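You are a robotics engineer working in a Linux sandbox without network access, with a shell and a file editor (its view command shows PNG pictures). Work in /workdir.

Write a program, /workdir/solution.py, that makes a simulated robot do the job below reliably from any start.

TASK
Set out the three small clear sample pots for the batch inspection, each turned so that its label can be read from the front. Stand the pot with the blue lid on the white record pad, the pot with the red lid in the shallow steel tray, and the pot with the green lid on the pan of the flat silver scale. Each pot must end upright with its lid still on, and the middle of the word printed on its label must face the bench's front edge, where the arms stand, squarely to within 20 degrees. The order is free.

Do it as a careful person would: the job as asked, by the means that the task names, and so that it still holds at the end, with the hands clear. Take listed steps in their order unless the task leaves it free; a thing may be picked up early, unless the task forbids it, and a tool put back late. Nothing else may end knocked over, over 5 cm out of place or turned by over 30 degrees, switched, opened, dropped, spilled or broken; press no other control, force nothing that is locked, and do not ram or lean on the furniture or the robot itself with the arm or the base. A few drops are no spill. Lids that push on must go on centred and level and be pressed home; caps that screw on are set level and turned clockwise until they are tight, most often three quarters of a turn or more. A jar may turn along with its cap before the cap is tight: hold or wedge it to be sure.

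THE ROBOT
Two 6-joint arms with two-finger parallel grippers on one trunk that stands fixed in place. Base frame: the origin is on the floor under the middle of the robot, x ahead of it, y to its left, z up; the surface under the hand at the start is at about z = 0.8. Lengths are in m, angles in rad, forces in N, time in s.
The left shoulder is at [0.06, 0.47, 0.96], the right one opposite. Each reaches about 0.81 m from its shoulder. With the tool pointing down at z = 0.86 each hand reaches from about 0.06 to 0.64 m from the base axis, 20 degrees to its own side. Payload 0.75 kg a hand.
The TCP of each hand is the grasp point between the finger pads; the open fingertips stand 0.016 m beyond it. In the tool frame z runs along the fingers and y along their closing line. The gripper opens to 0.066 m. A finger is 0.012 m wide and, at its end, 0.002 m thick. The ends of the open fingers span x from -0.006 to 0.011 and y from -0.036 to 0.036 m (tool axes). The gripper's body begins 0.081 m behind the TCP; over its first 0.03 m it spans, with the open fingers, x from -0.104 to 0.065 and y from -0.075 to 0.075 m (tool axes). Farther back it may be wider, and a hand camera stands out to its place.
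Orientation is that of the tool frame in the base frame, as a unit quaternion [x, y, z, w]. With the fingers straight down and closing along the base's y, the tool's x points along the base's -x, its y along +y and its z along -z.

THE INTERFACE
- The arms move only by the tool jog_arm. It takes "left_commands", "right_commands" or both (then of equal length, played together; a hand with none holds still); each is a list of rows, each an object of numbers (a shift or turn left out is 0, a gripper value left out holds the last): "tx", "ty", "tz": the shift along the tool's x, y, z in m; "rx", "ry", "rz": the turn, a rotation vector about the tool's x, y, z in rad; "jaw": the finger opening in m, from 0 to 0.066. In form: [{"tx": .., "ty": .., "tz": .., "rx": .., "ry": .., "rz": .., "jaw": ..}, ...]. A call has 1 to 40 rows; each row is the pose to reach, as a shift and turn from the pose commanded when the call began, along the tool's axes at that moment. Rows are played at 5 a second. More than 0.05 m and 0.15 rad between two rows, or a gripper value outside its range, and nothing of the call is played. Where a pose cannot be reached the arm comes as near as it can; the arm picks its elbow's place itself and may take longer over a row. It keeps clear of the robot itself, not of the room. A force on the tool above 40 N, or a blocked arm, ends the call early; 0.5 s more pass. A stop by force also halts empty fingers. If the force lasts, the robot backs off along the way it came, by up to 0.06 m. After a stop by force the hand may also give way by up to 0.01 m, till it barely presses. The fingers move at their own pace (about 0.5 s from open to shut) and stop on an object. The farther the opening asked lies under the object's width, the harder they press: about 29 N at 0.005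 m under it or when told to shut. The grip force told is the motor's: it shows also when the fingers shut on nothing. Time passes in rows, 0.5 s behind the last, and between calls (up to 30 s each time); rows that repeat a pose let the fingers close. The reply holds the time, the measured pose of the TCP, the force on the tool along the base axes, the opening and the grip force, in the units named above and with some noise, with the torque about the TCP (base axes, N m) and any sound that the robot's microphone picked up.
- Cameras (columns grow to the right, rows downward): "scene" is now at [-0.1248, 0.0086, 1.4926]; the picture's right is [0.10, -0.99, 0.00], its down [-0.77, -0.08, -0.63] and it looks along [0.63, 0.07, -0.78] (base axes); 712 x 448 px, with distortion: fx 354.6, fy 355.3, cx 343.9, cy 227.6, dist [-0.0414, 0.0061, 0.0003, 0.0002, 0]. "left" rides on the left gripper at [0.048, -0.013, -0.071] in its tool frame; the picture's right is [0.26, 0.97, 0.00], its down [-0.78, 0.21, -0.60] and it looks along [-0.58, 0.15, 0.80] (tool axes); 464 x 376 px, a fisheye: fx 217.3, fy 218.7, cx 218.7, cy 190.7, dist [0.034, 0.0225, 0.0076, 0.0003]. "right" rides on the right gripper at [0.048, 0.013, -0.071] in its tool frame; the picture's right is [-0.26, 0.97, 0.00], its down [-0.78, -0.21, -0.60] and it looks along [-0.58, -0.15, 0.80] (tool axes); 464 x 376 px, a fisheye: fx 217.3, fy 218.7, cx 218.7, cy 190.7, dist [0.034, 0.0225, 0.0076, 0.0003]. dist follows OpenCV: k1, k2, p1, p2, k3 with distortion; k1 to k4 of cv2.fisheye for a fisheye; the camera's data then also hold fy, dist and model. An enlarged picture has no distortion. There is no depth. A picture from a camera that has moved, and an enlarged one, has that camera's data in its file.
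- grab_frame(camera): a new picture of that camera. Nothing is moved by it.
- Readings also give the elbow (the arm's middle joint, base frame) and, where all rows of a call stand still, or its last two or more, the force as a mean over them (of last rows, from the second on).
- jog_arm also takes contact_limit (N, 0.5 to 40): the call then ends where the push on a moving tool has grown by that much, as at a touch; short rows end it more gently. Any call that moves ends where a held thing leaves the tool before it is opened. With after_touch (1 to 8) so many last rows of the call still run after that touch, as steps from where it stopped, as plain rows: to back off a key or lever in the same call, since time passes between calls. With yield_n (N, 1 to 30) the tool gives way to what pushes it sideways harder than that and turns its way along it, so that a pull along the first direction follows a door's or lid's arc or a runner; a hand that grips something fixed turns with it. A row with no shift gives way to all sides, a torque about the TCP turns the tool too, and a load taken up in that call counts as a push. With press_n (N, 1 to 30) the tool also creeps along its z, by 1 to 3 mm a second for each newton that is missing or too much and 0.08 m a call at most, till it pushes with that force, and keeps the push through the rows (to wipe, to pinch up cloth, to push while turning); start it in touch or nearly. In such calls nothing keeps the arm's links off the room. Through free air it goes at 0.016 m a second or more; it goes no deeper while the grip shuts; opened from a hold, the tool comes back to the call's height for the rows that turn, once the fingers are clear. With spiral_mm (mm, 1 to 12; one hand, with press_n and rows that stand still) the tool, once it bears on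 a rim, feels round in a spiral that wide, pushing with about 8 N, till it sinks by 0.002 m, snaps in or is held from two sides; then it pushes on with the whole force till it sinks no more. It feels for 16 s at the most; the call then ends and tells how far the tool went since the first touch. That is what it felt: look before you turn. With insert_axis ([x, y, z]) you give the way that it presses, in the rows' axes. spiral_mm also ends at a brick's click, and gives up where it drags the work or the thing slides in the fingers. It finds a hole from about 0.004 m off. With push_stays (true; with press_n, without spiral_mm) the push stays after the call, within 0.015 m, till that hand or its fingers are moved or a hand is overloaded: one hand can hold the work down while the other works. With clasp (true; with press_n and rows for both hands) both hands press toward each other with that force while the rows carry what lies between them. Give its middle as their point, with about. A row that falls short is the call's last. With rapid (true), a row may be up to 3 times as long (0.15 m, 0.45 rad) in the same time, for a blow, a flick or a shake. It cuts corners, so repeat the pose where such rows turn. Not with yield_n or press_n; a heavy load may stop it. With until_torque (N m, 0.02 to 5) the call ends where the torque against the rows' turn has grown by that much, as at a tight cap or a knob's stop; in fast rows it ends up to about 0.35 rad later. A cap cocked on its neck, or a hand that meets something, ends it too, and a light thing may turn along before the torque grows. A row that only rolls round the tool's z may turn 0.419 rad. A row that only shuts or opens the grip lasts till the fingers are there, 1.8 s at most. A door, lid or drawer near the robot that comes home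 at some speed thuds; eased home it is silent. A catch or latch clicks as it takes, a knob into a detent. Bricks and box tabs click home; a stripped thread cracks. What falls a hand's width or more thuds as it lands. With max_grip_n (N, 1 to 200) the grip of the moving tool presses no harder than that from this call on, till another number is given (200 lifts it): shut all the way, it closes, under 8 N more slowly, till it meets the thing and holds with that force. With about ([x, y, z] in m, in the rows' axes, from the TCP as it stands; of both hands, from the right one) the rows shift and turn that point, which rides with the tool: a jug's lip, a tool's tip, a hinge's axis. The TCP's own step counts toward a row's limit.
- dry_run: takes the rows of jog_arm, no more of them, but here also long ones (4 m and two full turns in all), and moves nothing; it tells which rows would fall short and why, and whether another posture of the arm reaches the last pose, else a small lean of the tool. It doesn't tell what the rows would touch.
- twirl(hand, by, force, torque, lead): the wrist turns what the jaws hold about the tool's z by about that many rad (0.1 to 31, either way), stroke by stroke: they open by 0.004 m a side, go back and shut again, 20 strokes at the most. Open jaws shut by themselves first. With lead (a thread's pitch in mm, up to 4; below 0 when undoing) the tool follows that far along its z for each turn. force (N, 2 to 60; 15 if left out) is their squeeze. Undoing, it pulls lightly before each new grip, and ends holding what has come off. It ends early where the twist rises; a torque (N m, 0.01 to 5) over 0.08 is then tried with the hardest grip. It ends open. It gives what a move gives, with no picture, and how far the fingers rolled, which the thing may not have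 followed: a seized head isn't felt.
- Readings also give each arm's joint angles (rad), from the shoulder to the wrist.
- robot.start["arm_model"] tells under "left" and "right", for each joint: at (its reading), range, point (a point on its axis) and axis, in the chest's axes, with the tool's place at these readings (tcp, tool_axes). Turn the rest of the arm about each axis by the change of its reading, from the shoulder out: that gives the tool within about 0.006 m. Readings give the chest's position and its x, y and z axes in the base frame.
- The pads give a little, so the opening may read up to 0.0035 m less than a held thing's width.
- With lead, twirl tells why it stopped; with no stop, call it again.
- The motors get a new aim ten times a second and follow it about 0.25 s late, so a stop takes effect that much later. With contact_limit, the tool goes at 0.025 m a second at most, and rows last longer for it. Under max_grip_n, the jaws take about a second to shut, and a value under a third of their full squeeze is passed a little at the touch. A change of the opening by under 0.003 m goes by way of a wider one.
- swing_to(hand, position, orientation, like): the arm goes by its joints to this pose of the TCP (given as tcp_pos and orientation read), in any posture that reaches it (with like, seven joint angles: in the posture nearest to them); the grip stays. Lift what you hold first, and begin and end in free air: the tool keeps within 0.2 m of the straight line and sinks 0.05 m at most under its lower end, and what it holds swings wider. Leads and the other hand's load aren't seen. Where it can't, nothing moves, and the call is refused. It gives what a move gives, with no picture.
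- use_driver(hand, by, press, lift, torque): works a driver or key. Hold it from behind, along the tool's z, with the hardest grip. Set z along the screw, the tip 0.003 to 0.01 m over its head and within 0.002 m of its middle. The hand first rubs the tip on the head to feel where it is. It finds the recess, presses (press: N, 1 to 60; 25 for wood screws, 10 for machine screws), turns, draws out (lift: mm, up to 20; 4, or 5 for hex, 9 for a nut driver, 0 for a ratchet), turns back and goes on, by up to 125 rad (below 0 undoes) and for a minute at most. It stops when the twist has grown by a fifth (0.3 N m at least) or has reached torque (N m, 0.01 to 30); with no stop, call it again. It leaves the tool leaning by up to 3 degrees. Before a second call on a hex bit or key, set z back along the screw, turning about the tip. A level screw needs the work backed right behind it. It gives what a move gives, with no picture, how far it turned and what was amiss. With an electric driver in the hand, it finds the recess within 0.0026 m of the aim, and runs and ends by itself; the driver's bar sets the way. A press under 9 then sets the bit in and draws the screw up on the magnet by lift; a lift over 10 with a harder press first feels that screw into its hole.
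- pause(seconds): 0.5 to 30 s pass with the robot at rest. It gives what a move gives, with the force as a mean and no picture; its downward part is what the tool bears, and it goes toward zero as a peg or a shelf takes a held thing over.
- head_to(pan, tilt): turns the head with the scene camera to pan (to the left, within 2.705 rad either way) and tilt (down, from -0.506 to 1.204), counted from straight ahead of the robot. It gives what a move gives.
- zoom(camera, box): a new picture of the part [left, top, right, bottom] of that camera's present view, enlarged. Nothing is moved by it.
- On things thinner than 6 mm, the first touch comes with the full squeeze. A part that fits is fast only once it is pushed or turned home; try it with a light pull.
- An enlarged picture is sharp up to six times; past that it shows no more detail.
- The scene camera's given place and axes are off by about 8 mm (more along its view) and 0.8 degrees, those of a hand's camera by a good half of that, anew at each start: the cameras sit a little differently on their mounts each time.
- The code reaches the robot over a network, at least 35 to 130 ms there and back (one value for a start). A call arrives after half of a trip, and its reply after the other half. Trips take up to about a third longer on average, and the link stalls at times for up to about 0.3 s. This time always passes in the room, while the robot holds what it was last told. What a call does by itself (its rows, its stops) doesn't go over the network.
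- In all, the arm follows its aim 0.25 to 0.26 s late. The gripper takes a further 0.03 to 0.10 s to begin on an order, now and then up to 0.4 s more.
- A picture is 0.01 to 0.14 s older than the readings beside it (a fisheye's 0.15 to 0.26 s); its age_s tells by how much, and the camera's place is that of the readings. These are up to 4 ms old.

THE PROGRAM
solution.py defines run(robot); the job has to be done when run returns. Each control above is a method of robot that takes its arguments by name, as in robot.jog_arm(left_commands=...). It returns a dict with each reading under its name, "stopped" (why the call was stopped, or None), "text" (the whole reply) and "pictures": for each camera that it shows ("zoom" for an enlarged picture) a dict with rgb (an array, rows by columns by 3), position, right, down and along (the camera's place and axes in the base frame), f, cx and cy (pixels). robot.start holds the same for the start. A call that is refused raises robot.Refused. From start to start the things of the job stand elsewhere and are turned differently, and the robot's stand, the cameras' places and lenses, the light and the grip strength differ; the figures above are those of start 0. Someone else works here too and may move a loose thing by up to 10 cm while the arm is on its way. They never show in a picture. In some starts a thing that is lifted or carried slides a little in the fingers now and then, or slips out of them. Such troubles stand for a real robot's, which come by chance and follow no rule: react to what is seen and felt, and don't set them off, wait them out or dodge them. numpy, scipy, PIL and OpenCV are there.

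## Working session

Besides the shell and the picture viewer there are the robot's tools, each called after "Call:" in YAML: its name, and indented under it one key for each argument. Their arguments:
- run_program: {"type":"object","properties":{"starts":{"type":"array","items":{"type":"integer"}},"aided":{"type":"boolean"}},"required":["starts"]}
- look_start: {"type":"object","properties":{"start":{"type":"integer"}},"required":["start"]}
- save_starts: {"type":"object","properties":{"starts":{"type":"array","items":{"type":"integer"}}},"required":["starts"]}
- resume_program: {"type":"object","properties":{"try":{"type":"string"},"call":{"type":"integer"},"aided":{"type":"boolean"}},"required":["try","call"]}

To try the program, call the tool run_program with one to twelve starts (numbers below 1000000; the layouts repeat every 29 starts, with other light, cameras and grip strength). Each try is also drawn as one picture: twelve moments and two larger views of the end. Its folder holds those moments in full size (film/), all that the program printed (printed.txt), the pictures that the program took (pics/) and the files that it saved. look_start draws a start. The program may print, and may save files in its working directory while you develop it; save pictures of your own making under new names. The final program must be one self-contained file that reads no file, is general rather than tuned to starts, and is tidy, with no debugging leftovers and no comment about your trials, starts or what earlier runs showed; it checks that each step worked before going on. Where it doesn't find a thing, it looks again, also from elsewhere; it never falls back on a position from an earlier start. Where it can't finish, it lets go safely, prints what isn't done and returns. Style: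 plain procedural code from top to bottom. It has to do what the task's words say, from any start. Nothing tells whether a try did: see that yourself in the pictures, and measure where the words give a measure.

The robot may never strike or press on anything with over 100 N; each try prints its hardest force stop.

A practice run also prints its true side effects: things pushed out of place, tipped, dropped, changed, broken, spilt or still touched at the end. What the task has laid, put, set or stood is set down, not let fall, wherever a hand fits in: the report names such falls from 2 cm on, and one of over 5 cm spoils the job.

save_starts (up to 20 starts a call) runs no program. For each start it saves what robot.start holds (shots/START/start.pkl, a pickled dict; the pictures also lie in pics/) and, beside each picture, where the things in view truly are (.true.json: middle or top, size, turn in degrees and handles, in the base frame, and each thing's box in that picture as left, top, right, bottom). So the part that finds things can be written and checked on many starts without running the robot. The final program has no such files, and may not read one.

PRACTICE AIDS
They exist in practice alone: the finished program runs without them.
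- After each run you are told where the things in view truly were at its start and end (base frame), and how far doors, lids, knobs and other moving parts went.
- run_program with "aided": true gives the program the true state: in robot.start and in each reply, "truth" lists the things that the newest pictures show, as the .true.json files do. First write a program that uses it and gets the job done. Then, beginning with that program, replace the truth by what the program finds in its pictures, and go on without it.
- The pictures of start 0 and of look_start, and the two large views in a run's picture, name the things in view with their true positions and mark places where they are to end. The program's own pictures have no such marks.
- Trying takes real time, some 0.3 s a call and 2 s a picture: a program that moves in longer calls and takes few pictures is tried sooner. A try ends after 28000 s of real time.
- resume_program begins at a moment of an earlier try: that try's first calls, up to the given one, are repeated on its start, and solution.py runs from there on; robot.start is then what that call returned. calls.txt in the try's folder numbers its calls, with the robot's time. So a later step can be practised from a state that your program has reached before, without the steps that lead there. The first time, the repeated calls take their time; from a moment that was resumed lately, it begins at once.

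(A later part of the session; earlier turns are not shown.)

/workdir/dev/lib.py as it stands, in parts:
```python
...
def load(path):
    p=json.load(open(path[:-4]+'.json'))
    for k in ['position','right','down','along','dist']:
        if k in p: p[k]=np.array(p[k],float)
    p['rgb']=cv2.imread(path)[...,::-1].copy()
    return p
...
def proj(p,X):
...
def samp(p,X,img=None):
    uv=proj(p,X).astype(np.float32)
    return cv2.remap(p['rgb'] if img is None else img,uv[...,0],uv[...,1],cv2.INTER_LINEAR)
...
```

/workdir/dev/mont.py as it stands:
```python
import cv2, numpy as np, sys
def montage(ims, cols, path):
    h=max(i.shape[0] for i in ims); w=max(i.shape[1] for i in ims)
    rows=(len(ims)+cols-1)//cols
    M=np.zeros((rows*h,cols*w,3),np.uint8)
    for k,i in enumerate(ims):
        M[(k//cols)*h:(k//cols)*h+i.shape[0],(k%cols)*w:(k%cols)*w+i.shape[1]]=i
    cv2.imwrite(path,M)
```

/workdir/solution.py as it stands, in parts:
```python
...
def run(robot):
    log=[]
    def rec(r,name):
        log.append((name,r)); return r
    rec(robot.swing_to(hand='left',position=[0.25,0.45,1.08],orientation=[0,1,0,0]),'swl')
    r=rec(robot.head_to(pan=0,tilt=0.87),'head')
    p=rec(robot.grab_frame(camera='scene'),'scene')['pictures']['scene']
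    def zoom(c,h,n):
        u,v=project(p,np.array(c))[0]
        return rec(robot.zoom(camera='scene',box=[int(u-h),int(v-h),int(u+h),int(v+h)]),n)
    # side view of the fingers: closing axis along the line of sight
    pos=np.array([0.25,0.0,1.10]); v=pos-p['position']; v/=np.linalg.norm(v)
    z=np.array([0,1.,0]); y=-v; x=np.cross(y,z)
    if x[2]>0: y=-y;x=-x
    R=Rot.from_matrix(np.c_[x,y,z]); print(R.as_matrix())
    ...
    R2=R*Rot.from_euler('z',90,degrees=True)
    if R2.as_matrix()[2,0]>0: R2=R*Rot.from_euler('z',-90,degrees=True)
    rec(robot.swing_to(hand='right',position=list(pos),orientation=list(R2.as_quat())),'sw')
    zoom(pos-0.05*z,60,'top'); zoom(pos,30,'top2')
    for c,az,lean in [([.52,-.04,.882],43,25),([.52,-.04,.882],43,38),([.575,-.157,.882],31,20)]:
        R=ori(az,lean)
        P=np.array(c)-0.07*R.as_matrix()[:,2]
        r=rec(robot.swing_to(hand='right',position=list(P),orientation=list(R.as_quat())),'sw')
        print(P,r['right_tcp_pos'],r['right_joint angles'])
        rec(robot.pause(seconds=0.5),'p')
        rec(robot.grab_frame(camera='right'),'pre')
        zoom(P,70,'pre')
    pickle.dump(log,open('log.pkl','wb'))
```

```bash
cd /workdir/dev; python3 - <<'E'
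from lib import *
d=sorted(glob.glob('../runs/*'))[-1]
fs=[f for f in sorted(glob.glob(d+'/pics/*.png')) if '/000_' not in f and 'scene' not in f]; print(fs)
montage([cv2.resize(cv2.imread(f),None,fx=.8,fy=.8) if 'zoom' in f else cv2.imread(f) for f in fs],3,'m1.png')
E
```

```text
['../runs/004_start0/pics/005_zoom.png', '../runs/004_start0/pics/006_zoom.png', '../runs/004_start0/pics/009_zoom.png', '../runs/004_start0/pics/012_zoom.png', '../runs/004_start0/pics/013_zoom.png', '../runs/004_start0/pics/017_right.png', '../runs/004_start0/pics/018_zoom.png', '../runs/004_start0/pics/021_right.png', '../runs/004_start0/pics/022_zoom.png', '../runs/004_start0/pics/026_right.png', '../runs/004_start0/pics/027_zoom.png']
```

View /workdir/dev/m1.png

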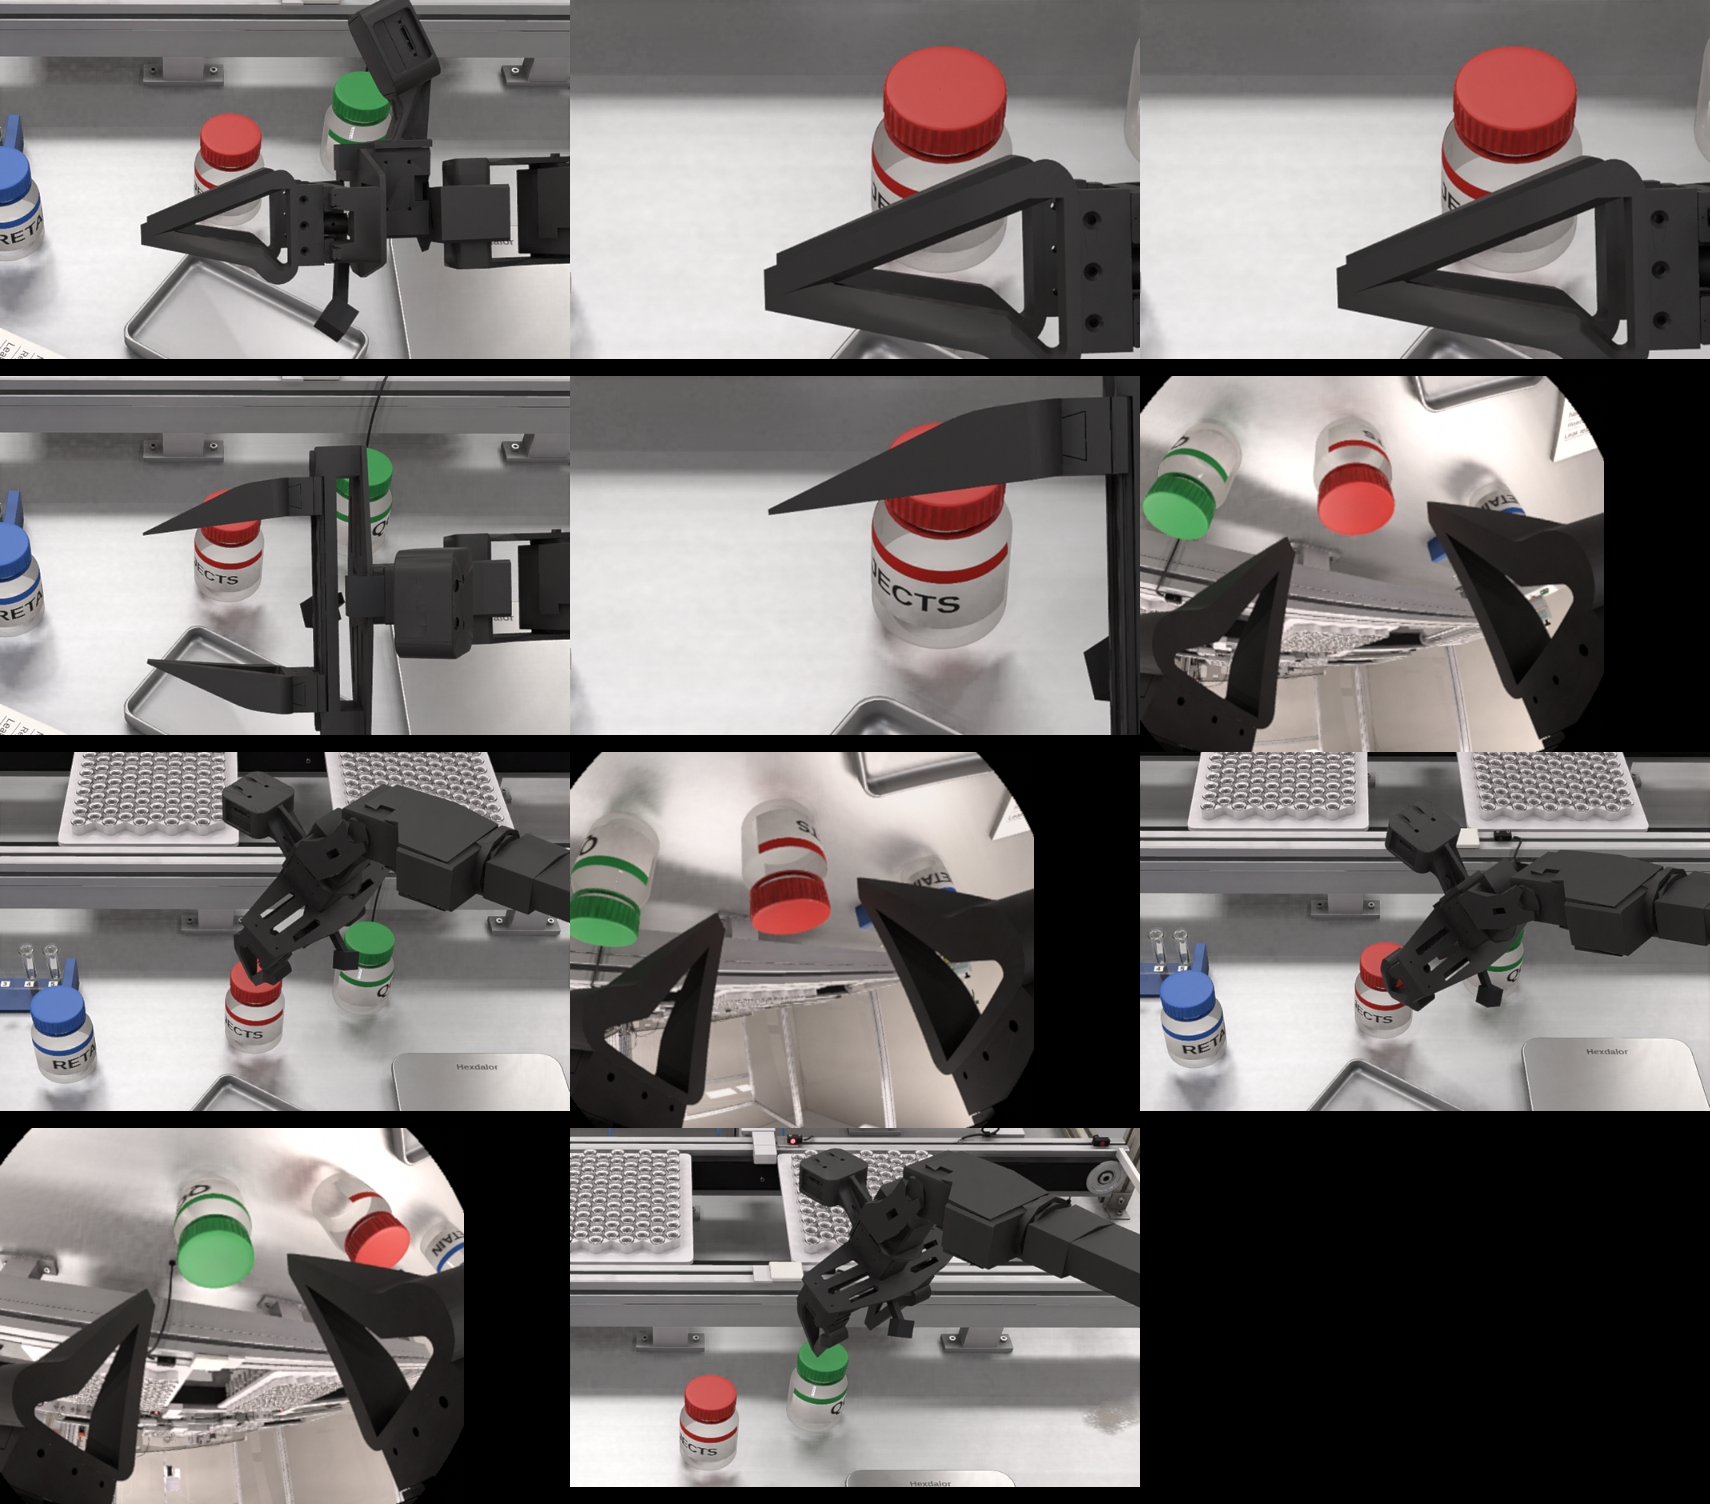

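```bash
cd /workdir/dev; python3 - <<'E'
from lib import *
from scipy.optimize import least_squares
from scipy.ndimage import map_coordinates
np.set_printoptions(precision=4,suppress=True,linewidth=150)
log=pickle.load(open('../runs/004_start0/log.pkl','rb'))
for n,r in log:
    if n in('sw','p'): print(n,r['t'],r['right_tcp_pos'],r['right_orientation'],r['stopped'],r['right_force'])
views=[]
for h in ['left','right']:
    for s in range(29):
        d=pickle.load(open(f'../shots/{s}/start.pkl','rb'))
        p=d['pictures'][h]; q=dict(p); sg=1 if h=='left' else -1
        q['position']=np.array([.048,-.0127*sg,-.071]); q['along']=np.array([-.5766,.153*sg,.8026]); q['right']=np.array([.2562*sg,.9666,0]); q['down']=np.cross(q['along'],q['right'])
        q['g']=cv2.GaussianBlur(p['rgb'].mean(2).astype(np.float32),(0,0),.8); q['gap']=d[h+'_finger_gap']
        views.append(q)
def outline(m,sg):
    dx1,dy1,dx2,dy2,w,th=m
    A=np.array([.0085,.033+th,.016]);Ai=np.array([.0085,.033,.016]);B=np.array([.0085-w,.033,.016])
    segs=[(A+np.array([dx1,dy1,-1])*.026,A+np.array([dx1,dy1,-1])*.002,12),(Ai+(B-Ai)*.15,Ai+(B-Ai)*.85,5),(B+np.array([dx2,dy2,-1])*.003,B+np.array([dx2,dy2,-1])*.03,10)]
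    P=np.vstack([np.linspace(a,b,n) for a,b,n in segs]); T=np.vstack([np.tile((b-a)/np.linalg.norm(b-a),(n,1)) for a,b,n in segs])
    return P*[1,sg,1],T*[1,sg,1]*sg
def ol(m):
    a,b=outline(m,1),outline(m,-1); return np.vstack([a[0],b[0]]),np.vstack([a[1],b[1]])
def edges(q,m,o,rng):
    P,T=ol(m); uv=proj(q,P+o); t=proj(q,P+o+T*1e-4)-uv; n=np.c_[t[:,1],-t[:,0]]; n/=np.linalg.norm(n,axis=1)[:,None]
    s=np.arange(-rng,rng+.01,.25); X=uv[:,None]+s[None,:,None]*n[:,None]
    v=map_coordinates(q['g'],[X[...,1],X[...,0]],order=1); g=v[:,:-6]-v[:,6:]
    k=g.argmax(1); return uv+n*s[k+3][:,None],n,g.max(1)
m=np.array([.25,.45,-.35,.12,.012,.002]); O=np.zeros((58,3))
for it,rng in enumerate([22,14,8,5,4,4]):
    E=[edges(q,m,o,rng) for q,o in zip(views,O)]
    def res1(q,e,m,o): return ((proj(q,ol(m)[0]+o)-e[0])*e[1]).sum(1)*(e[2]>10)
    def res(x): 
        return np.concatenate([res1(q,e,np.r_[x[:4],m[4:]],o) for q,e,o in zip(views,E,x[4:].reshape(-1,3)/1000)])
    from scipy.sparse import lil_matrix
    S=lil_matrix((58*54,4+174)); S[:,:4]=1
    for i in range(58): S[i*54:i*54+54,4+3*i:7+3*i]=1
    r=least_squares(res,np.r_[m[:4],O.ravel()*1000],loss='soft_l1',jac_sparsity=S,max_nfev=25); m[:4]=r.x[:4]; O=r.x[4:].reshape(-1,3)/1000
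    print(m,np.median(abs(r.fun)),O[:29].mean(0),O[29:].mean(0),O[:29].std(0),O[29:].std(0))
print(np.median(r.fun.reshape(58,54)[:29],0).round(1))
ims=[]
for i in [0,5,7,29,36,40]:
    q=views[i]; im=cv2.resize(q['rgb'][110:290,70:390,::-1],None,fx=2.5,fy=2.5)
    for x in (proj(q,ol(m)[0]+O[i])-[70,110]+.5)*2.5-.5: cv2.circle(im,tuple(np.round(x).astype(int)),2,(0,0,255),-1)
    ims.append(im)
montage(ims[:2]+ims[3:5],2,'m1.png')
E
```

```text
sw 6.6 [0.2522, 0.004, 1.0814] [-0.26, 0.671, 0.647, 0.252] None [6.4, 13.7, -3.2]
sw 12.5 [0.2523, 0.0035, 1.0822] [0.657, -0.289, -0.28, -0.637] None [7.9, 11.9, -3.6]
sw 15.6 [0.4957, -0.0614, 0.9373] [-0.361, 0.909, 0.077, 0.195] None [-16.7, -14.1, -3.3]
p 16.7 [0.4958, -0.0613, 0.937] [-0.361, 0.909, 0.076, 0.194] None [-13.3, -12.1, -0.8]
sw 18.4 [0.4867, -0.0704, 0.909] [-0.35, 0.888, 0.11, 0.278] None [16.0, 13.2, -2.8]
p 19.4 [0.4866, -0.0706, 0.909] [-0.35, 0.887, 0.11, 0.279] None [14.4, 12.3, -2.4]
sw 21.1 [0.5509, -0.1694, 0.9395] [-0.265, 0.95, 0.045, 0.161] None [-17.9, -10.9, -2.1]
p 22.2 [0.5516, -0.169, 0.9402] [-0.265, 0.95, 0.045, 0.161] None [-16.7, -9.4, -2.8]
[ 0.1919  0.4108 -0.2959  0.0979  0.012   0.002 ] 0.4898462383931961 [-0.0011  0.0003  0.0001] [ 0.002  -0.0014 -0.0013] [0.0037 0.0023 0.0039] [0.0029 0.0022 0.0039]
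[ 0.1813  0.446  -0.2774  0.0933  0.012   0.002 ] 0.4196614998139785 [-0.0012  0.0003  0.0004] [ 0.0018 -0.0013 -0.0007] [0.0036 0.0023 0.0039] [0.0028 0.0021 0.0039]
[ 0.1812  0.4468 -0.2739  0.0924  0.012   0.002 ] 0.45043477606599647 [-0.0012  0.0003  0.0005] [ 0.0018 -0.0013 -0.0008] [0.0036 0.0023 0.004 ] [0.0028 0.0021 0.0039]
[ 0.1821  0.4439 -0.2737  0.0926  0.012   0.002 ] 0.46942678737149107 [-0.0012  0.0003  0.0005] [ 0.0018 -0.0013 -0.0008] [0.0036 0.0023 0.004 ] [0.0028 0.0021 0.0039]
[ 0.1826  0.4427 -0.2739  0.0928  0.012   0.002 ] 0.46834341180896416 [-0.0012  0.0003  0.0005] [ 0.0018 -0.0013 -0.0008] [0.0036 0.0023 0.0039] [0.0028 0.0021 0.0039]
[ 0.1824  0.4431 -0.2741  0.0929  0.012   0.002 ] 0.4757239257530045 [-0.0012  0.0003  0.0005] [ 0.0018 -0.0013 -0.0008] [0.0036 0.0023 0.004 ] [0.0028 0.0021 0.0039]
[ 0.3  0.3  0.2  0.2  0.  -0.  -0.  -0.2 -0.2 -0.5 -0.5 -0.5  0.5  0.5  0.5  0.5  0.  -1.7 -1.3 -1.  -0.8 -0.5 -0.3 -0.2  0.2  0.5  0.8  0.   0.
 -0.   0.  -0.  -0.  -0.2 -0.3 -0.3 -0.5 -0.5 -0.5  0.2  0.2  0.3  0.3  0.  -1.  -1.  -0.7 -0.5 -0.5 -0.2 -0.   0.   0.3  0.5]
```

View /workdir/dev/m1.png

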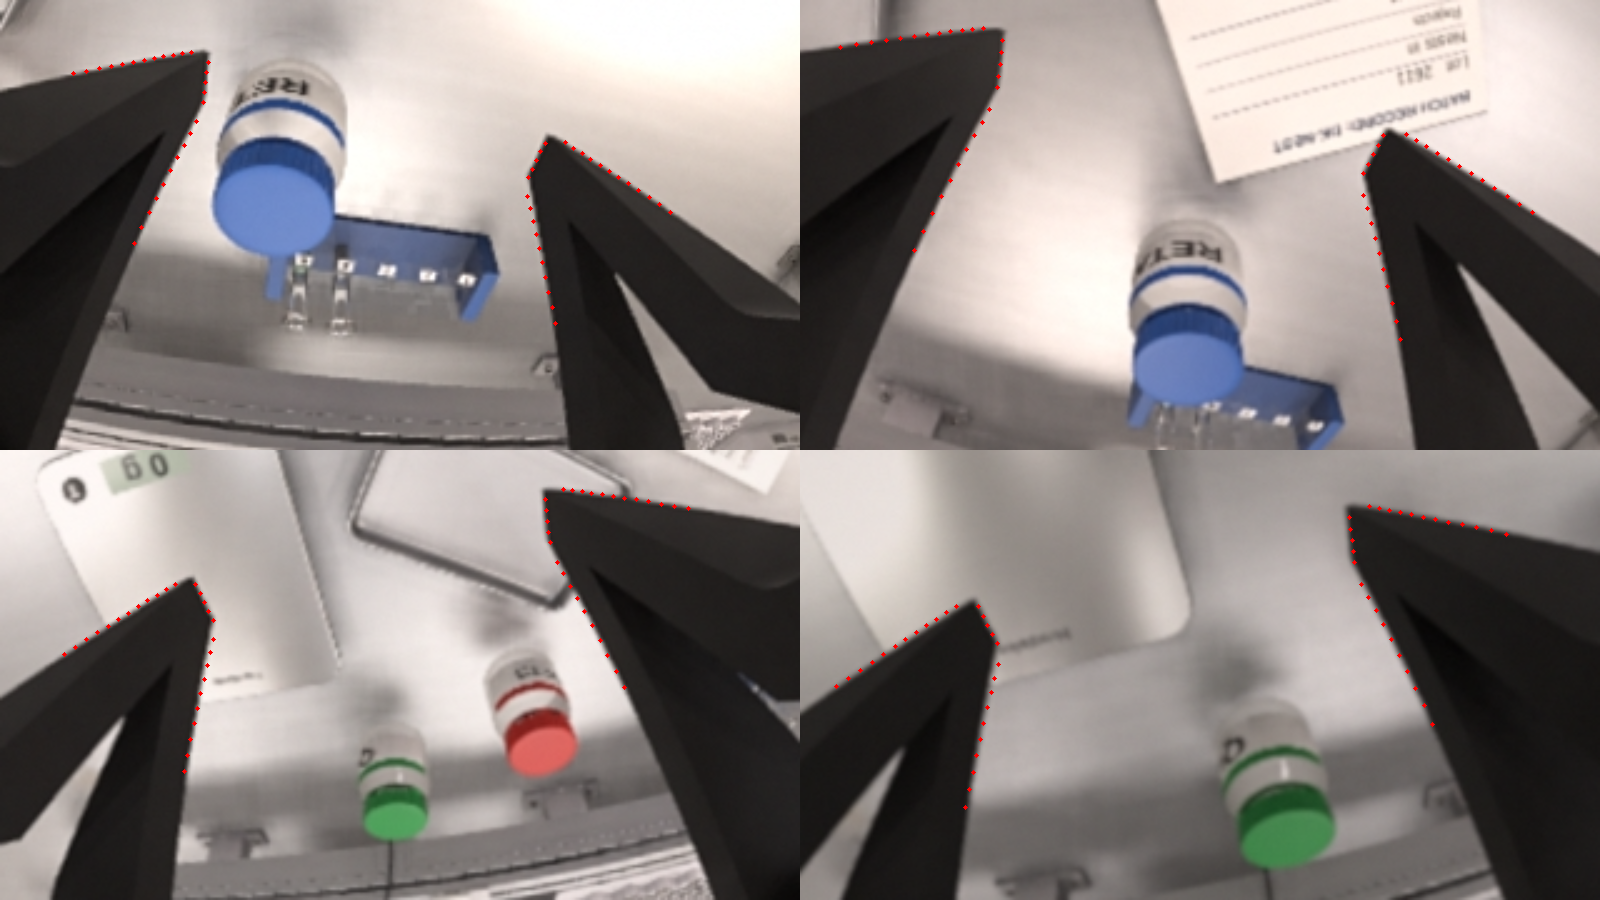

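```bash
cd /workdir; cat > solution.py <<'E'
import numpy as np, cv2, pickle
from scipy.spatial.transform import Rotation as Rot
def ori(az,lean):
    return Rot.from_euler('z',az,degrees=True)*Rot.from_euler('y',180-lean,degrees=True)
def run(robot):
    log=[]
    rng=np.random.default_rng(1)
    robot.swing_to(hand='left',position=[0.25,0.45,1.08],orientation=[0,1,0,0])
    P=np.array([.48,-.08,1.0]);R=ori(43,30)
    r=robot.swing_to(hand='right',position=list(P),orientation=list(R.as_quat()))
    log.append((P,R.as_quat(),{k:v for k,v in r.items() if k!='pictures'}))
    def go(P2,R2,hold=1):
        nonlocal P,R
        d=R.inv().apply(P2-P); w=(R.inv()*R2).as_rotvec()
        n=int(max(1,np.ceil(np.linalg.norm(d)/.02),np.ceil(np.linalg.norm(w)/.1)))
        rows=[dict(zip(['tx','ty','tz','rx','ry','rz'],map(float,np.r_[d,w]*min(1,k/n)))) for k in range(1,n+1+hold)]
        r=robot.jog_arm(right_commands=rows); P,R=P2,R2
        if r['stopped']: print(r['stopped'])
        log.append((P,R.as_quat(),{k:v for k,v in r.items() if k!='pictures'}))
    for ax in [np.array([0,0,1.]),np.array([.73,.68,0]),np.array([-.68,.73,0])]:
        for sg in [1]*6+[-1]*10+[1]*4: go(P+sg*.004*ax,R)
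    for k in range(50):
        c=np.array([rng.uniform(.28,.5),rng.uniform(-.3,-.05),rng.uniform(.97,1.03)])
        az=np.degrees(np.arctan2(c[1]+.47,c[0]-.06))
        if k%2==0: go(c,ori(az+rng.uniform(-45,45),rng.uniform(15,35)))
        else: go(P+rng.normal(size=3)*.008,R)
    pickle.dump((robot.start['arm_model'],log),open('log.pkl','wb'))
    print(r['text'])
E
```

```text
(no output)
```

Call:
run_program:
  starts: [0]

```text
start 0: the program ran to its end; ended at 157 s after 112 calls; force stops 0; side effects: none; picture: runs/005_start0/film.png
truly, at the start (base frame, m): retain pot middle [0.48, 0.15, 0.841], turned -35.0 degrees; batch record pad middle [0.296, 0.15, 0.804], turned 153.0 degrees; reject pot middle [0.52, -0.04, 0.841], turned -145.0 degrees; steel tray middle [0.364, -0.05, 0.809], turned 57.0 degrees; quality sample pot middle [0.575, -0.157, 0.841], turned -35.0 degrees; check scale pan top [0.388, -0.26, 0.818], turned -90.0 degrees; blue pot lid middle [0.48, 0.15, 0.879], turned -35.0 degrees; green capped syringe middle [0.575, 0.17, 0.837], turned -90.0 degrees; grey capped syringe middle [0.575, 0.195, 0.837], turned -90.0 degrees; blue sample rack middle [0.575, 0.22, 0.817], turned -90.0 degrees; red pot lid middle [0.52, -0.04, 0.879], turned -145.0 degrees; check scale middle [0.37, -0.26, 0.809], turned -90.0 degrees; check scale tare button middle [0.284, -0.315, 0.819], slid to -0.0 (shut 0.0, open 0.002); green pot lid middle [0.575, -0.157, 0.879], turned -35.0 degrees; syringe middle [0.733, 0.083, 0.884], turned -90.0 degrees; syringe middle [0.733, 0.049, 0.884], turned -90.0 degrees
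truly, at the end (base frame, m): retain pot middle [0.48, 0.15, 0.841], turned -35.0 degrees; batch record pad middle [0.296, 0.15, 0.804], turned 153.0 degrees; reject pot middle [0.52, -0.04, 0.841], turned -145.0 degrees; steel tray middle [0.364, -0.05, 0.809], turned 57.0 degrees; quality sample pot middle [0.575, -0.157, 0.841], turned -35.0 degrees; check scale pan top [0.388, -0.26, 0.818], turned -90.0 degrees; check scale tare button middle [0.284, -0.315, 0.819], slid to -0.0 (shut 0.0, open 0.002); check scale middle [0.37, -0.26, 0.809], turned -90.0 degrees; green pot lid middle [0.575, -0.157, 0.879], turned -35.0 degrees; red pot lid middle [0.52, -0.04, 0.879], turned -145.0 degrees; pre-inked stamp middle [0.435, 0.67, 0.833], turned -84.0 degrees; green start button middle [0.53, 0.618, 0.86], slid to -0.0 (shut 0.0, open 0.004); blue pot lid middle [0.48, 0.15, 0.879], turned -35.0 degrees; leak tester lid middle [0.576, 0.69, 0.914], turned to -0.0 degrees (shut 0.0, open 105.0); row lifter switch middle [0.312, -0.695, 0.888], turned to 45.0 degrees (shut -45.0, open 45.0); red emergency stop button middle [0.407, -0.695, 0.907], slid to 0.0 (shut 0.0, open 0.007)
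truly, parts that move: check scale tare button slides from 0 (shut) to 2 (open) mm: -0 at the start, -0 to -0 on the way, -0 at the end; green start button slides from 0 (shut) to 4 (open) mm: -0 at the start, -0 to -0 on the way, -0 at the end; row lifter switch turns from -45 (shut) to 45 (open) degrees: 45 at the start, 45 to 45 on the way, 45 at the end; red emergency stop button slides from 0 (shut) to 7 (open) mm: 0 at the start, 0 to 0 on the way, 0 at the end; front conveyor belt slides from -1 (shut) to 1 (open) mm: 0 at the start, 0 to 0 on the way, 0 at the end; leak tester lid turns from 0 (shut) to 105 (open) degrees: -0 at the start, -0 to -0 on the way, -0 at the end
t: 3.4
left_tcp_pos: [0.2529, 0.4495, 1.076]
left_orientation: [-0.001, 1.0, 0.002, -0.005]
left_force: [10.3, -2.9, 4.4]
left_torque: [0.01, -0.26, 0.01]
left_finger_gap: 0.0656
left_grasp_force: 0.0
left_joint angles: [0.108, -0.538, 0.0, 2.016, -0.002, 1.676, 0.11]
left_elbow: [-0.0416, 0.4769, 1.2482]
right_tcp_pos: [0.4763, -0.0821, 0.9912]
right_orientation: [-0.354, 0.902, 0.091, 0.23]
right_force: [-11.6, -9.7, -1.6]
right_torque: [-0.35, 0.22, -0.02]
right_finger_gap: 0.066
right_grasp_force: 0.0
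right_joint angles: [0.749, 0.419, 0.0, 1.295, 0.002, 0.929, -0.002]
right_elbow: [0.1897, -0.3534, 1.2096]
chest position: [0.0, -0.0, 0.9599]
chest axes: [[1.0, 0.0, 0.0], [0.0, 1.0, 0.0], [0.0, 0.0, 1.0]]
head pan, tilt: [0.103, 0.89]
```

```bash
cd /workdir/dev; cat >> lib.py <<'E'
def fk(M,q):
    R=np.eye(3); t=np.zeros(3)
    for a,p,d in zip(M['axis'],M['point'],np.array(q)-M['at']):
        if not any(a): continue
        r=Rot.from_rotvec(np.array(a)*d).as_matrix(); p=np.array(p)
        t=t+R@(p-r@p); R=R@r
    return R@M['tcp']+t+[0,0,.96], R@np.array(M['tool_axes']).T
def ik(M,P,R,q0):
    from scipy.optimize import least_squares
    def f(x):
        p,r=fk(M,np.insert(x,2,0)); return np.r_[p-P,.2*Rot.from_matrix(r@R.T).as_rotvec()]
    return np.insert(least_squares(f,np.delete(q0,2)).x,2,0)
E
python3 - <<'E'
from lib import *
np.set_printoptions(precision=1,suppress=True,linewidth=170)
M,log=pickle.load(open('../runs/005_start0/log.pkl','rb')); M=M['right']
qp=None
for i,(P,Q,r) in enumerate(log):
    q=np.array(r['right_joint angles']); R=Rot.from_quat(Q).as_matrix()
    qm=ik(M,np.array(r['right_tcp_pos']),Rot.from_quat(r['right_orientation']).as_matrix(),q)
    qc=ik(M,P,R,q)
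    if qp is not None and (i<42 or 60<i<85):
        print(i,'err',(np.array(r['right_tcp_pos'])-P)*1000,'dqc',np.delete(qc-qp,2).round(3)*1000,'e',np.delete(qm-qc,2).round(3)*1000, 'F',r['right_force'])
    qp=qc
print(np.array([fk(M,r['right_joint angles'])[0]-r['right_tcp_pos'] for _,_,r in log[60::10]])*1000)
E
```

```text
1 err [-1.4 -0.1 -8.4] dqc [  0.  -2. -11.  -0.  12.   0.] e [ 2. 10.  6. -1.  1.  2.] F [-12.5, -11.9, -3.8]
2 err [ -1.4  -0.4 -10. ] dqc [  0.  -2. -11.  -0.  12.   0.] e [ 1. 12.  7. -1.  3.  2.] F [-13.4, -12.2, -5.8]
3 err [ -1.4  -0.3 -11.3] dqc [  0.  -1. -11.  -0.  13.   0.] e [ 2. 13. 10. -1. -1.  2.] F [-11.5, -11.3, -5.8]
4 err [ -1.3  -0.2 -11.9] dqc [  0.  -1. -11.  -0.  13.   0.] e [ 1. 15.  9. -0.  1.  2.] F [-11.0, -9.8, -5.8]
5 err [ -1.2  -0.2 -12.1] dqc [  0.  -1. -12.  -0.  13.   0.] e [ 1. 15.  9. -0. -0.  2.] F [-11.1, -10.7, -6.4]
6 err [ -1.4  -0.1 -13.6] dqc [  0.  -1. -12.  -0.  13.   0.] e [ 2. 16. 11. -2. -1.  3.] F [-10.5, -9.7, -6.8]
7 err [-0.9  0.3 -9.2] dqc [ -0.   1.  12.   0. -13.  -0.] e [ 2. 15.  1. -1.  7.  2.] F [1.2, 0.4, 4.2]
8 err [-0.5  0.5 -8.1] dqc [ -0.   1.  12.   0. -13.  -0.] e [ 1. 16. -5. -1. 11.  2.] F [6.0, 5.0, 5.4]
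9 err [ -1.5  -0.4 -10. ] dqc [ -0.   1.  11.   0. -13.  -0.] e [ 1. 13.  5. -0.  6.  2.] F [3.4, 3.7, 4.4]
10 err [-0.7  0.1 -7.8] dqc [ -0.   1.  11.   0. -13.  -0.] e [ 1. 14. -2. -2.  8.  2.] F [4.8, 3.9, 5.3]
11 err [-0.8  0.1 -7.2] dqc [ -0.   2.  11.   0. -12.  -0.] e [ 1. 12. -0. -0.  6.  1.] F [3.8, 3.7, 5.8]
12 err [-1.   0.  -5.9] dqc [ -0.   2.  11.   0. -12.  -0.] e [ 1. 10. -2. -0.  9.  1.] F [3.7, 4.4, 5.7]
13 err [-1.1  0.1 -5. ] dqc [ -0.   2.  10.   0. -12.  -0.] e [ 2.  8.  0. -2.  5.  2.] F [3.3, 2.4, 6.1]
14 err [-1.1 -0.2 -3.9] dqc [ -0.   2.  10.   0. -12.  -0.] e [ 2.  6. -1. -2.  8.  2.] F [2.7, 3.1, 6.3]
15 err [-0.7 -0.2 -2.8] dqc [ -0.   2.  10.   0. -12.  -0.] e [ 0.  6. -5.  0. 11.  1.] F [1.1, 1.6, 6.3]
16 err [-0.7 -0.4 -3.4] dqc [ -0.   2.  10.   0. -12.  -0.] e [ 0.  5. -0. -1.  6.  2.] F [1.8, 1.9, 6.6]
17 err [-1.3 -0.7 -8.5] dqc [  0.  -2. -10.  -0.  12.   0.] e [ 1.  9.  9. -1. -3.  1.] F [-7.3, -5.7, -1.1]
18 err [ -1.8  -1.4 -11.3] dqc [  0.  -2. -10.  -0.  12.   0.] e [ 0. 11. 14. -0. -3.  0.] F [-12.3, -11.0, -4.2]
19 err [ -2.1  -1.5 -13.6] dqc [  0.  -2. -10.  -0.  12.   0.] e [ 1. 14. 16. -1. -3.  2.] F [-10.6, -9.3, -5.3]
20 err [ -1.9  -1.4 -14.2] dqc [  0.  -2. -10.  -0.  12.   0.] e [ 1. 15. 14. -0. -1.  1.] F [-7.6, -7.8, -4.8]
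21 err [-2.4 -1.9 -7.9] dqc [  0.  15. -24.  -0.   9.   0.] e [ 0.  3. 17.  0. -2.  0.] F [-13.3, -14.3, -4.4]
22 err [-2.1 -1.6 -7.9] dqc [  0.  15. -24.  -0.   9.   0.] e [ 0.  4. 14.  0. -1.  0.] F [-14.6, -13.4, -4.2]
23 err [-2.  -1.5 -7.5] dqc [  0.  15. -25.  -0.   9.   0.] e [ 1.  3. 14. -1. -2.  1.] F [-14.1, -13.3, -4.9]
24 err [-2.5 -1.7 -9.3] dqc [  0.  15. -25.  -0.  10.   0.] e [ 1.  3. 20.  0. -6.  1.] F [-15.3, -13.1, -4.6]
25 err [-2.4 -2.  -8.8] dqc [  0.  16. -26.  -0.  10.   0.] e [ 1.  3. 19. -2. -4.  2.] F [-15.4, -14.9, -4.9]
26 err [-2.5 -1.9 -8.9] dqc [  0.  16. -27.  -0.  11.   0.] e [ 1.  2. 20. -2. -4.  2.] F [-15.8, -15.1, -5.3]
27 err [ -0.5  -0.1 -11.4] dqc [ -0. -16.  27.   0. -11.  -0.] e [ 1. 18. -0. -2.  7.  2.] F [6.5, 6.7, 4.7]
28 err [ -0.3  -0.2 -21.1] dqc [ -0. -16.  26.   0. -10.  -0.] e [ 1. 33.  3. -2.  4.  1.] F [11.9, 10.8, 2.9]
29 err [ -0.6  -0.2 -28.9] dqc [ -0. -15.  25.   0. -10.  -0.] e [ 1. 45.  6. -2.  2.  3.] F [16.8, 16.1, 1.4]
30 err [ -0.1   0.2 -28. ] dqc [ -0. -15.  25.   0.  -9.  -0.] e [ 1. 45.  3. -3.  2.  3.] F [17.6, 16.8, 1.2]
31 err [ -0.1   0.1 -27.7] dqc [ -0. -15.  24.   0.  -9.  -0.] e [ 1. 45.  3. -3.  3.  3.] F [17.6, 15.9, 1.7]
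32 err [  0.1   0.4 -28. ] dqc [ -0. -15.  24.   0.  -9.  -0.] e [ 0. 48.  1.  1.  4.  1.] F [16.6, 16.0, 1.2]
33 err [  0.    0.4 -27.6] dqc [ -0. -15.  23.   0.  -9.  -0.] e [ 0. 47.  1.  1.  5.  1.] F [16.4, 15.8, 1.7]
34 err [  0.2   0.5 -26.4] dqc [ -0. -14.  23.   0.  -8.  -0.] e [ 1. 47. -2. -3.  6.  4.] F [15.9, 15.1, 1.9]
35 err [  0.3   0.7 -26.6] dqc [ -0. -14.  22.   0.  -8.  -0.] e [ 1. 47. -1. -3.  5.  4.] F [15.5, 15.3, 1.2]
36 err [ -0.1   0.3 -26.4] dqc [ -0. -14.  22.   0.  -8.  -0.] e [ 1. 46.  2. -3.  4.  4.] F [15.2, 14.7, 0.6]
37 err [ -1.5  -1.  -22.2] dqc [  0.  14. -22.  -0.   8.   0.] e [ 1. 31. 13. -2. -2.  2.] F [-4.5, -4.7, -7.0]
38 err [ -1.9  -1.4 -14.5] dqc [  0.  14. -22.  -0.   8.   0.] e [ 2. 15. 16. -4. -4.  4.] F [-9.3, -9.8, -6.0]
39 err [-1.8 -1.3 -7.6] dqc [  0.  14. -23.  -0.   8.   0.] e [ 1.  5. 12. -4. -1.  3.] F [-13.5, -12.5, -3.6]
40 err [-1.1 -0.9 -7.9] dqc [  0.  15. -23.  -0.   9.   0.] e [ 1.  8.  8. -3. -0.  2.] F [-13.9, -13.3, -4.5]
41 err [ 0.2 -2.1 -7.8] dqc [ 8.  0. -0. -5.  0. 10.] e [-3.  8.  8.  2. -1. -4.] F [-11.7, -13.6, -5.2]
61 err [ -0.9  -2.1 -10.4] dqc [  39.    4.   21.  285.  250. -879.] e [  1.   8.  18.  -8. -11.   4.] F [-10.2, -10.4, -3.7]
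62 err [-1.7 -1.4 -7.9] dqc [ -1.  13. -22.  -1.   9.   2.] e [ 2.  6. 14. -3. -6. -1.] F [-12.2, -12.9, -4.0]
63 err [  0.2   3.3 -15.2] dqc [ -74. -459.  525. -469. -203. 1334.] e [ 3. 36. -0.  5. -2. -2.] F [8.2, 7.9, -1.5]
64 err [  0.4   1.1 -15.5] dqc [ 4. -3. 11. -3. -7.  7.] e [ 1. 36.  1.  1.  3.  4.] F [13.3, 9.0, 3.2]
65 err [-0.1 -3.8 -8.2] dqc [ 120.  339. -488.  387.  125. -935.] e [-4.  2. 20. -1. -6.  4.] F [-11.5, -13.0, -5.7]
66 err [-1.8 -4.3 -8.3] dqc [ 26.  46. -40. -11. -11.  28.] e [-3.  2. 19.  1.  4.  1.] F [-9.6, -13.6, -2.9]
67 err [-3.9  0.4 -8.7] dqc [ -44.  -51.   55. -543.  125. 1377.] e [  5.   2.  23.   3. -10.   0.] F [-11.6, -12.6, -5.6]
68 err [  0.6   0.3 -22. ] dqc [  8. -38.  57.  -5. -16.  15.] e [-2. 40.  6.  3.  1. -2.] F [14.1, 13.7, 3.2]
69 err [-2.5 -0.4 -6.2] dqc [ -247.    42.   -16.   505.   -27. -1434.] e [ 4.  5. 10. -4.  0.  7.] F [-14.7, -9.0, -5.2]
70 err [ 0.6 -2.4 -5.9] dqc [ 19.  -6.  22.  -5. -19.  18.] e [-5. 11.  0.  0.  7. -2.] F [5.0, 1.5, 6.1]
71 err [  1.5  -0.9 -16.7] dqc [ 297. -203.  227.  166.  -54. -338.] e [-1. 32.  5. -9.  1.  6.] F [10.1, 11.5, 2.3]
72 err [  1.4  -0.2 -16. ] dqc [  2. -39.  45.   0.  -6.  -0.] e [ 0. 34.  1. -9.  5.  9.] F [11.4, 13.4, 3.6]
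73 err [ -2.7   0.2 -10.8] dqc [-116.   20.  -37.  -61.  124.  -89.] e [ 5. 13. 17.  1. -9.  5.] F [-7.0, -5.7, -6.4]
74 err [-2.7 -0.2 -5.4] dqc [ -7.  15. -44.  -1.  29.   0.] e [ 4.  2. 14.  1. -7.  4.] F [-11.4, -9.4, -4.6]
75 err [-3.3 -0.4 -7.9] dqc [ -80.  422. -615. -146.   63.  604.] e [ 4. -1. 24. -2. -8. -1.] F [-17.5, -13.8, -6.5]
76 err [-3.3 -0.  -8.6] dqc [ -1.  40. -51.  -0.  11.   0.] e [ 5.  2. 21. -4. -5. -0.] F [-19.1, -15.0, -7.9]
77 err [  2.1   1.5 -12.7] dqc [ 111. -646.  955. -367. -291. 1019.] e [-1. 34. -1. -1. -3.  4.] F [11.9, 9.4, 0.5]
78 err [  1.9   2.4 -11.8] dqc [ 39. -42.  45. -14.   7.  44.] e [ 0. 36. -4.  0. -2.  5.] F [11.2, 9.7, 0.5]
79 err [-2.4 -1.4 -7.1] dqc [ -240.   394.  -424.   638.   -19. -1597.] e [ 1.  4. 14. -1. -4. -1.] F [-14.0, -8.1, -4.0]
80 err [  1.5   2.6 -20.1] dqc [-14. -51.  25.  -0.  29.  -5.] e [ 4. 43. -2. -1. -4.  2.] F [14.4, 11.8, -0.9]
81 err [ -1.7   0.8 -10. ] dqc [-148. -519.  694.   10. -227.   67.] e [ 5. 26.  3. -3.  2.  2.] F [11.4, 7.3, 2.2]
82 err [ -3.8  -1.  -13.3] dqc [-36.  -6. -13.  10.  31. -34.] e [ 3. 22. 17. -2. -3. -0.] F [1.3, 3.3, -9.0]
83 err [-0.6 -2.  -7.4] dqc [ 324.  676. -870. -418.  196.  910.] e [-3.  5. 13.  4. -6. -6.] F [-11.9, -12.8, -5.7]
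84 err [  1.4   0.2 -14.1] dqc [  3. -26.  49.  -2. -23.   5.] e [-2. 30. -6.  1.  5. -0.] F [9.3, 8.5, 3.9]
[[-0.3 -0.1 -0.2]
 [ 0.4 -0.3  0.7]
 [ 0.2  0.1  0.5]
 [-0.4  0.  -0.4]
 [ 0.5 -0.4 -0.2]
 [-0.4 -0.1 -0.1]]
```

```bash
cd /workdir/dev; cat > core_vision.py <<'E'
import itertools

import cv2
import numpy as np
from scipy.spatial.transform import Rotation

UP = np.array([0.0, 0.0, 1.0])
BENCH_Z = 0.8

# The pots. Depths are counted down from the top of the lid.
POT_HEIGHT, POT_RADIUS = 0.086, 0.030
LID_RADIUS, LID_DEPTH = 0.0253, 0.0195
STRIPE_DEPTH, STRIPE_WIDTH, STRIPE_HALF_ANGLE = 0.0368, 0.0075, np.radians(120)
WORD_DEPTHS = (0.047, 0.060)
CHANNEL = {"red": 0, "green": 1, "blue": 2}


def unit(v):
    return v / (np.linalg.norm(v, axis=-1, keepdims=True) + 1e-12)


def wrap(angle):
    return (angle + np.pi) % (2 * np.pi) - np.pi


def heading(angle):
    return np.stack([np.cos(angle), np.sin(angle), np.zeros_like(angle)], -1)


def bearing(v):
    return np.arctan2(v[..., 1], v[..., 0])


def project(pic, points):
    """Pixel places of points given in the base frame."""
    d = points - pic["position"]
    x, y, z = d @ pic["right"], d @ pic["down"], d @ pic["along"]
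    k = pic.get("dist", np.zeros(4))
    if pic.get("model") == "fisheye":
        r = np.hypot(x, y) + 1e-9
        t = np.arctan2(r, z)
        scale = t * np.polyval([k[3], k[2], k[1], k[0], 1], t * t) / r
    else:
        z = np.maximum(z, 1e-3)
        scale = np.polyval([k[1], k[0], 1], (x * x + y * y) / (z * z)) / z
    return np.stack([pic["cx"] + pic["f"] * x * scale,
                     pic["cy"] + pic.get("fy", pic["f"]) * y * scale], -1)


def pixels(image, uv):
    """Values of an image at sub-pixel places; zero outside it."""
    flat = uv.reshape(-1, 2).astype(np.float32)
    padded = np.pad(flat, ((0, -len(flat) % 1024), (0, 0))).reshape(-1, 1024, 2)
    values = cv2.remap(image, padded, None, cv2.INTER_LINEAR)
    return values.reshape((-1,) + image.shape[2:])[:len(flat)].reshape(uv.shape[:-1] + image.shape[2:])


def blur(image, sigma):
    return cv2.GaussianBlur(image, (0, 0), sigma)


def grey(pic):
    return pic["rgb"].astype(np.float32).mean(2)


def colour_map(pic, colour):
    """How much each pixel has of a lid's colour, from 0 to 1, once the colour cast is taken out."""
    rgb = blur(pic["rgb"].astype(np.float32), 0.7)
    some = rgb[::4, ::4].reshape(-1, 3)
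    some = some[(some.min(1) > 50) & (some.max(1) < 245) & (some.min(1) > 0.55 * some.max(1))]
    if len(some) > 50:
        rgb = rgb / np.median(some / some.mean(1, keepdims=True), axis=0)
    own, rest = rgb[..., CHANNEL[colour]], np.delete(rgb, CHANNEL[colour], axis=2)
    purity = (own - rest.max(2)) / (own + 25)
    return np.clip((purity - 0.05) / 0.17, 0, 1).astype(np.float32)


def across(pic, image, outlines, gap):
    """Image values a few pixels inside and outside of outlines (..., points, 3)."""
    uv = project(pic, outlines)
    normal = unit(np.gradient(uv, axis=-2))[..., ::-1] * [gap, -gap]
    return pixels(image, uv + normal), pixels(image, uv - normal)


def climb(score, start, axes, step, finest=0.0002):
    """Coarse-to-fine search for the point with the best score(points, step)."""
    offsets = np.array(list(itertools.product(range(-2, 3), repeat=len(axes)))) @ np.array(axes)
    best = np.array(start, float)
    while True:
        values = score(best + offsets * step, step)
        best = best + offsets[values.argmax()] * step
        if step <= finest:
            return best, float(values.max())
        step *= 0.65


def lid_outline(pic, tops):
    """Outline of an upright lid as this camera sees it, for each middle of its top."""
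    to_camera = pic["position"] - tops
    limb = np.arccos(np.minimum(1, LID_RADIUS / (np.hypot(*to_camera.T[:2]) + 1e-9)))[:, None]
    far, side, near = np.linspace(0, 1, 26), np.linspace(0, 1, 5)[1:-1], np.linspace(0, 1, 16)
    angles = np.hstack([limb + far * 2 * (np.pi - limb), -limb + 0 * side,
                        limb * (2 * near - 1), limb + 0 * side])
    depths = LID_DEPTH * np.r_[0 * far, side, 1 + 0 * near, side[::-1]]
    rim = LID_RADIUS * heading(bearing(to_camera)[:, None] + angles)
    return tops[:, None] + rim - depths[:, None] * UP


def label_points(tops, angles, depth):
    return tops[..., None, :] + POT_RADIUS * heading(angles) - depth * UP


def fit_pot(pic, colour, guess, reach, near_view=False):
    """Find an upright pot within reach of a guess of its lid's top. Gives the top and a score from 0 to 1.

    A near view also measures the height; a far one takes it as known.
    """
    tint = colour_map(pic, colour)
    layers = np.dstack([tint, np.log(blur(grey(pic), 0.7) + 10)])
    per_metre = pic["f"] / np.linalg.norm(guess - pic["position"])

    def score(tops, step):
        gap = max(1.5, 0.9 * step * per_metre)
        inside, outside = across(pic, layers, lid_outline(pic, tops), gap)
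        shade = np.tanh(3 * np.abs(inside[..., 1] - outside[..., 1]))
        other_side = 1 - outside[..., 0] * (1 - 0.6 * shade)
        return (inside[..., 0] * other_side).mean(1)

    span = np.arange(-reach, reach + 1e-6, 0.004)
    heights = (-0.016, 0, 0.016) if near_view else (0,)
    tops = guess + np.stack(np.meshgrid(span, span, heights), -1).reshape(-1, 3)
    tops = tops[pixels(cv2.erode(tint, np.ones((5, 5))), project(pic, tops - 0.004 * UP)) > 0.5]
    if not len(tops):
        return guess, 0.0
    coarse = score(tops, 0.004)
    fits = []
    for _ in range(3):
        start = tops[coarse.argmax()]
        coarse[np.linalg.norm(tops - start, axis=1) < 0.02] = -1
        view = unit(start - pic["position"])
        side = unit(np.cross(view, pic["down"]))
        axes = [side, np.cross(view, side), 2.5 * view] if near_view else np.eye(3)[:2]
        fits.append(climb(score, start, axes, 0.002))
    return max(fits, key=lambda fit: fit[1])


def finger_outline(gap):
    """The edges of both fingertips as a hand's camera sees them, in tool axes: (edges, points, 3)."""
    front = np.array([0.0085, gap / 2, 0.016])
    back = front - [0.012, 0, 0]
    along = np.linspace(0.1, 0.9, 8)[:, None]
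    one = np.array([front + [0, 0.002, 0] + (1 - along) * 0.028 * [0.182, 0.443, -1],
                    front + along * (back - front),
                    back + along * 0.033 * [-0.274, 0.093, -1]])
    return np.vstack([one, one[:, ::-1] * [1, -1, 1]])


def fit_fingers(pic, tcp, axes, gap):
    """By how much the fingers seem shifted in a hand's picture (tool axes), and a score from 0 to 1."""
    light = np.log(blur(grey(pic), 0.7) + 40)
    outline = finger_outline(gap)

    def score(shifts, step):
        points = tcp + (outline + shifts[:, None, None]) @ axes.T
        inside, outside = across(pic, light, points, max(1.5, 2200 * step))
        return np.tanh(outside - inside).mean((1, 2))

    view = unit((tcp - pic["position"]) @ axes)
    side = unit(np.cross(view, [1, 0, 0]))
    return climb(score, np.zeros(3), [side, np.cross(view, side), 1.5 * view], 0.004)
E
python3 - <<'E'
from lib import *
import core_vision as C, time
np.set_printoptions(precision=4,suppress=True,linewidth=170)
ims=[]
for f,col,c,yaw in [('006','blue',[.48,.15,.886],-35),('007','red',[.52,-.04,.886],-145),('008','green',[.575,-.157,.886],-35)]:
    p=load(f'../runs/003_start0/pics/{f}_zoom.png'); t=time.time()
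    top,sc=C.fit_pot(p,col,np.array(c),.05); print(col,top-c,sc,time.time()-t)
    A=np.radians(yaw-90+np.arange(-140,140,.25)); D=np.arange(.025,.075,.00015)
    X=np.array([C.label_points(top,A,d) for d in D]); im=samp(p,X)[...,::-1].copy()
    for a in range(-140,140,10): cv2.line(im,((a+140)*4,0),((a+140)*4,12),(0,0,255)); cv2.putText(im,str(a),((a+140)*4-10,25),0,.4,(0,0,255))
    for d in range(30,75,5): cv2.putText(im,'-%d'%d,(0,int((d-25)/.15)+4),0,.4,(0,0,255))
    ims.append(im)
p=load('../runs/003_start0/pics/012_zoom.png')
xs=np.arange(.55,.19,-.001); ys=np.arange(.3,-.4,-.001)
X=np.stack(np.broadcast_arrays(xs[:,None],ys[None],.81),-1); ims.append(samp(p,X)[...,::-1])
montage(ims,1,'m1.png')
res=[]
for h in ['left','right']:
    for s in range(29):
        d=pickle.load(open(f'../shots/{s}/start.pkl','rb')); t=time.time()
        o,sc=C.fit_fingers(d['pictures'][h],np.array(d[h+'_tcp_pos']),Rot.from_quat(d[h+'_orientation']).as_matrix(),d[h+'_finger_gap']); res.append(np.r_[o,sc,time.time()-t])
res=np.array(res); print(res[:29].mean(0),res[29:].mean(0),res.std(0),res.min(0),res.max(0))
E
```

```text
blue [-0.0106  0.0026  0.    ] 0.6665859818458557 0.07243824005126953
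red [-0.0117  0.0048  0.    ] 0.9661597609519958 0.06492757797241211
green [-0.0133  0.0068  0.    ] 0.8263826370239258 0.06476998329162598
[-0.001   0.0003  0.0001  0.6503  0.029 ] [ 0.002  -0.0013 -0.0012  0.6567  0.0194] [0.0038 0.0025 0.004  0.0433 0.0071] [-0.0084 -0.0065 -0.0092  0.5643  0.0183] [0.0079 0.007  0.01   0.7445 0.0376]
```

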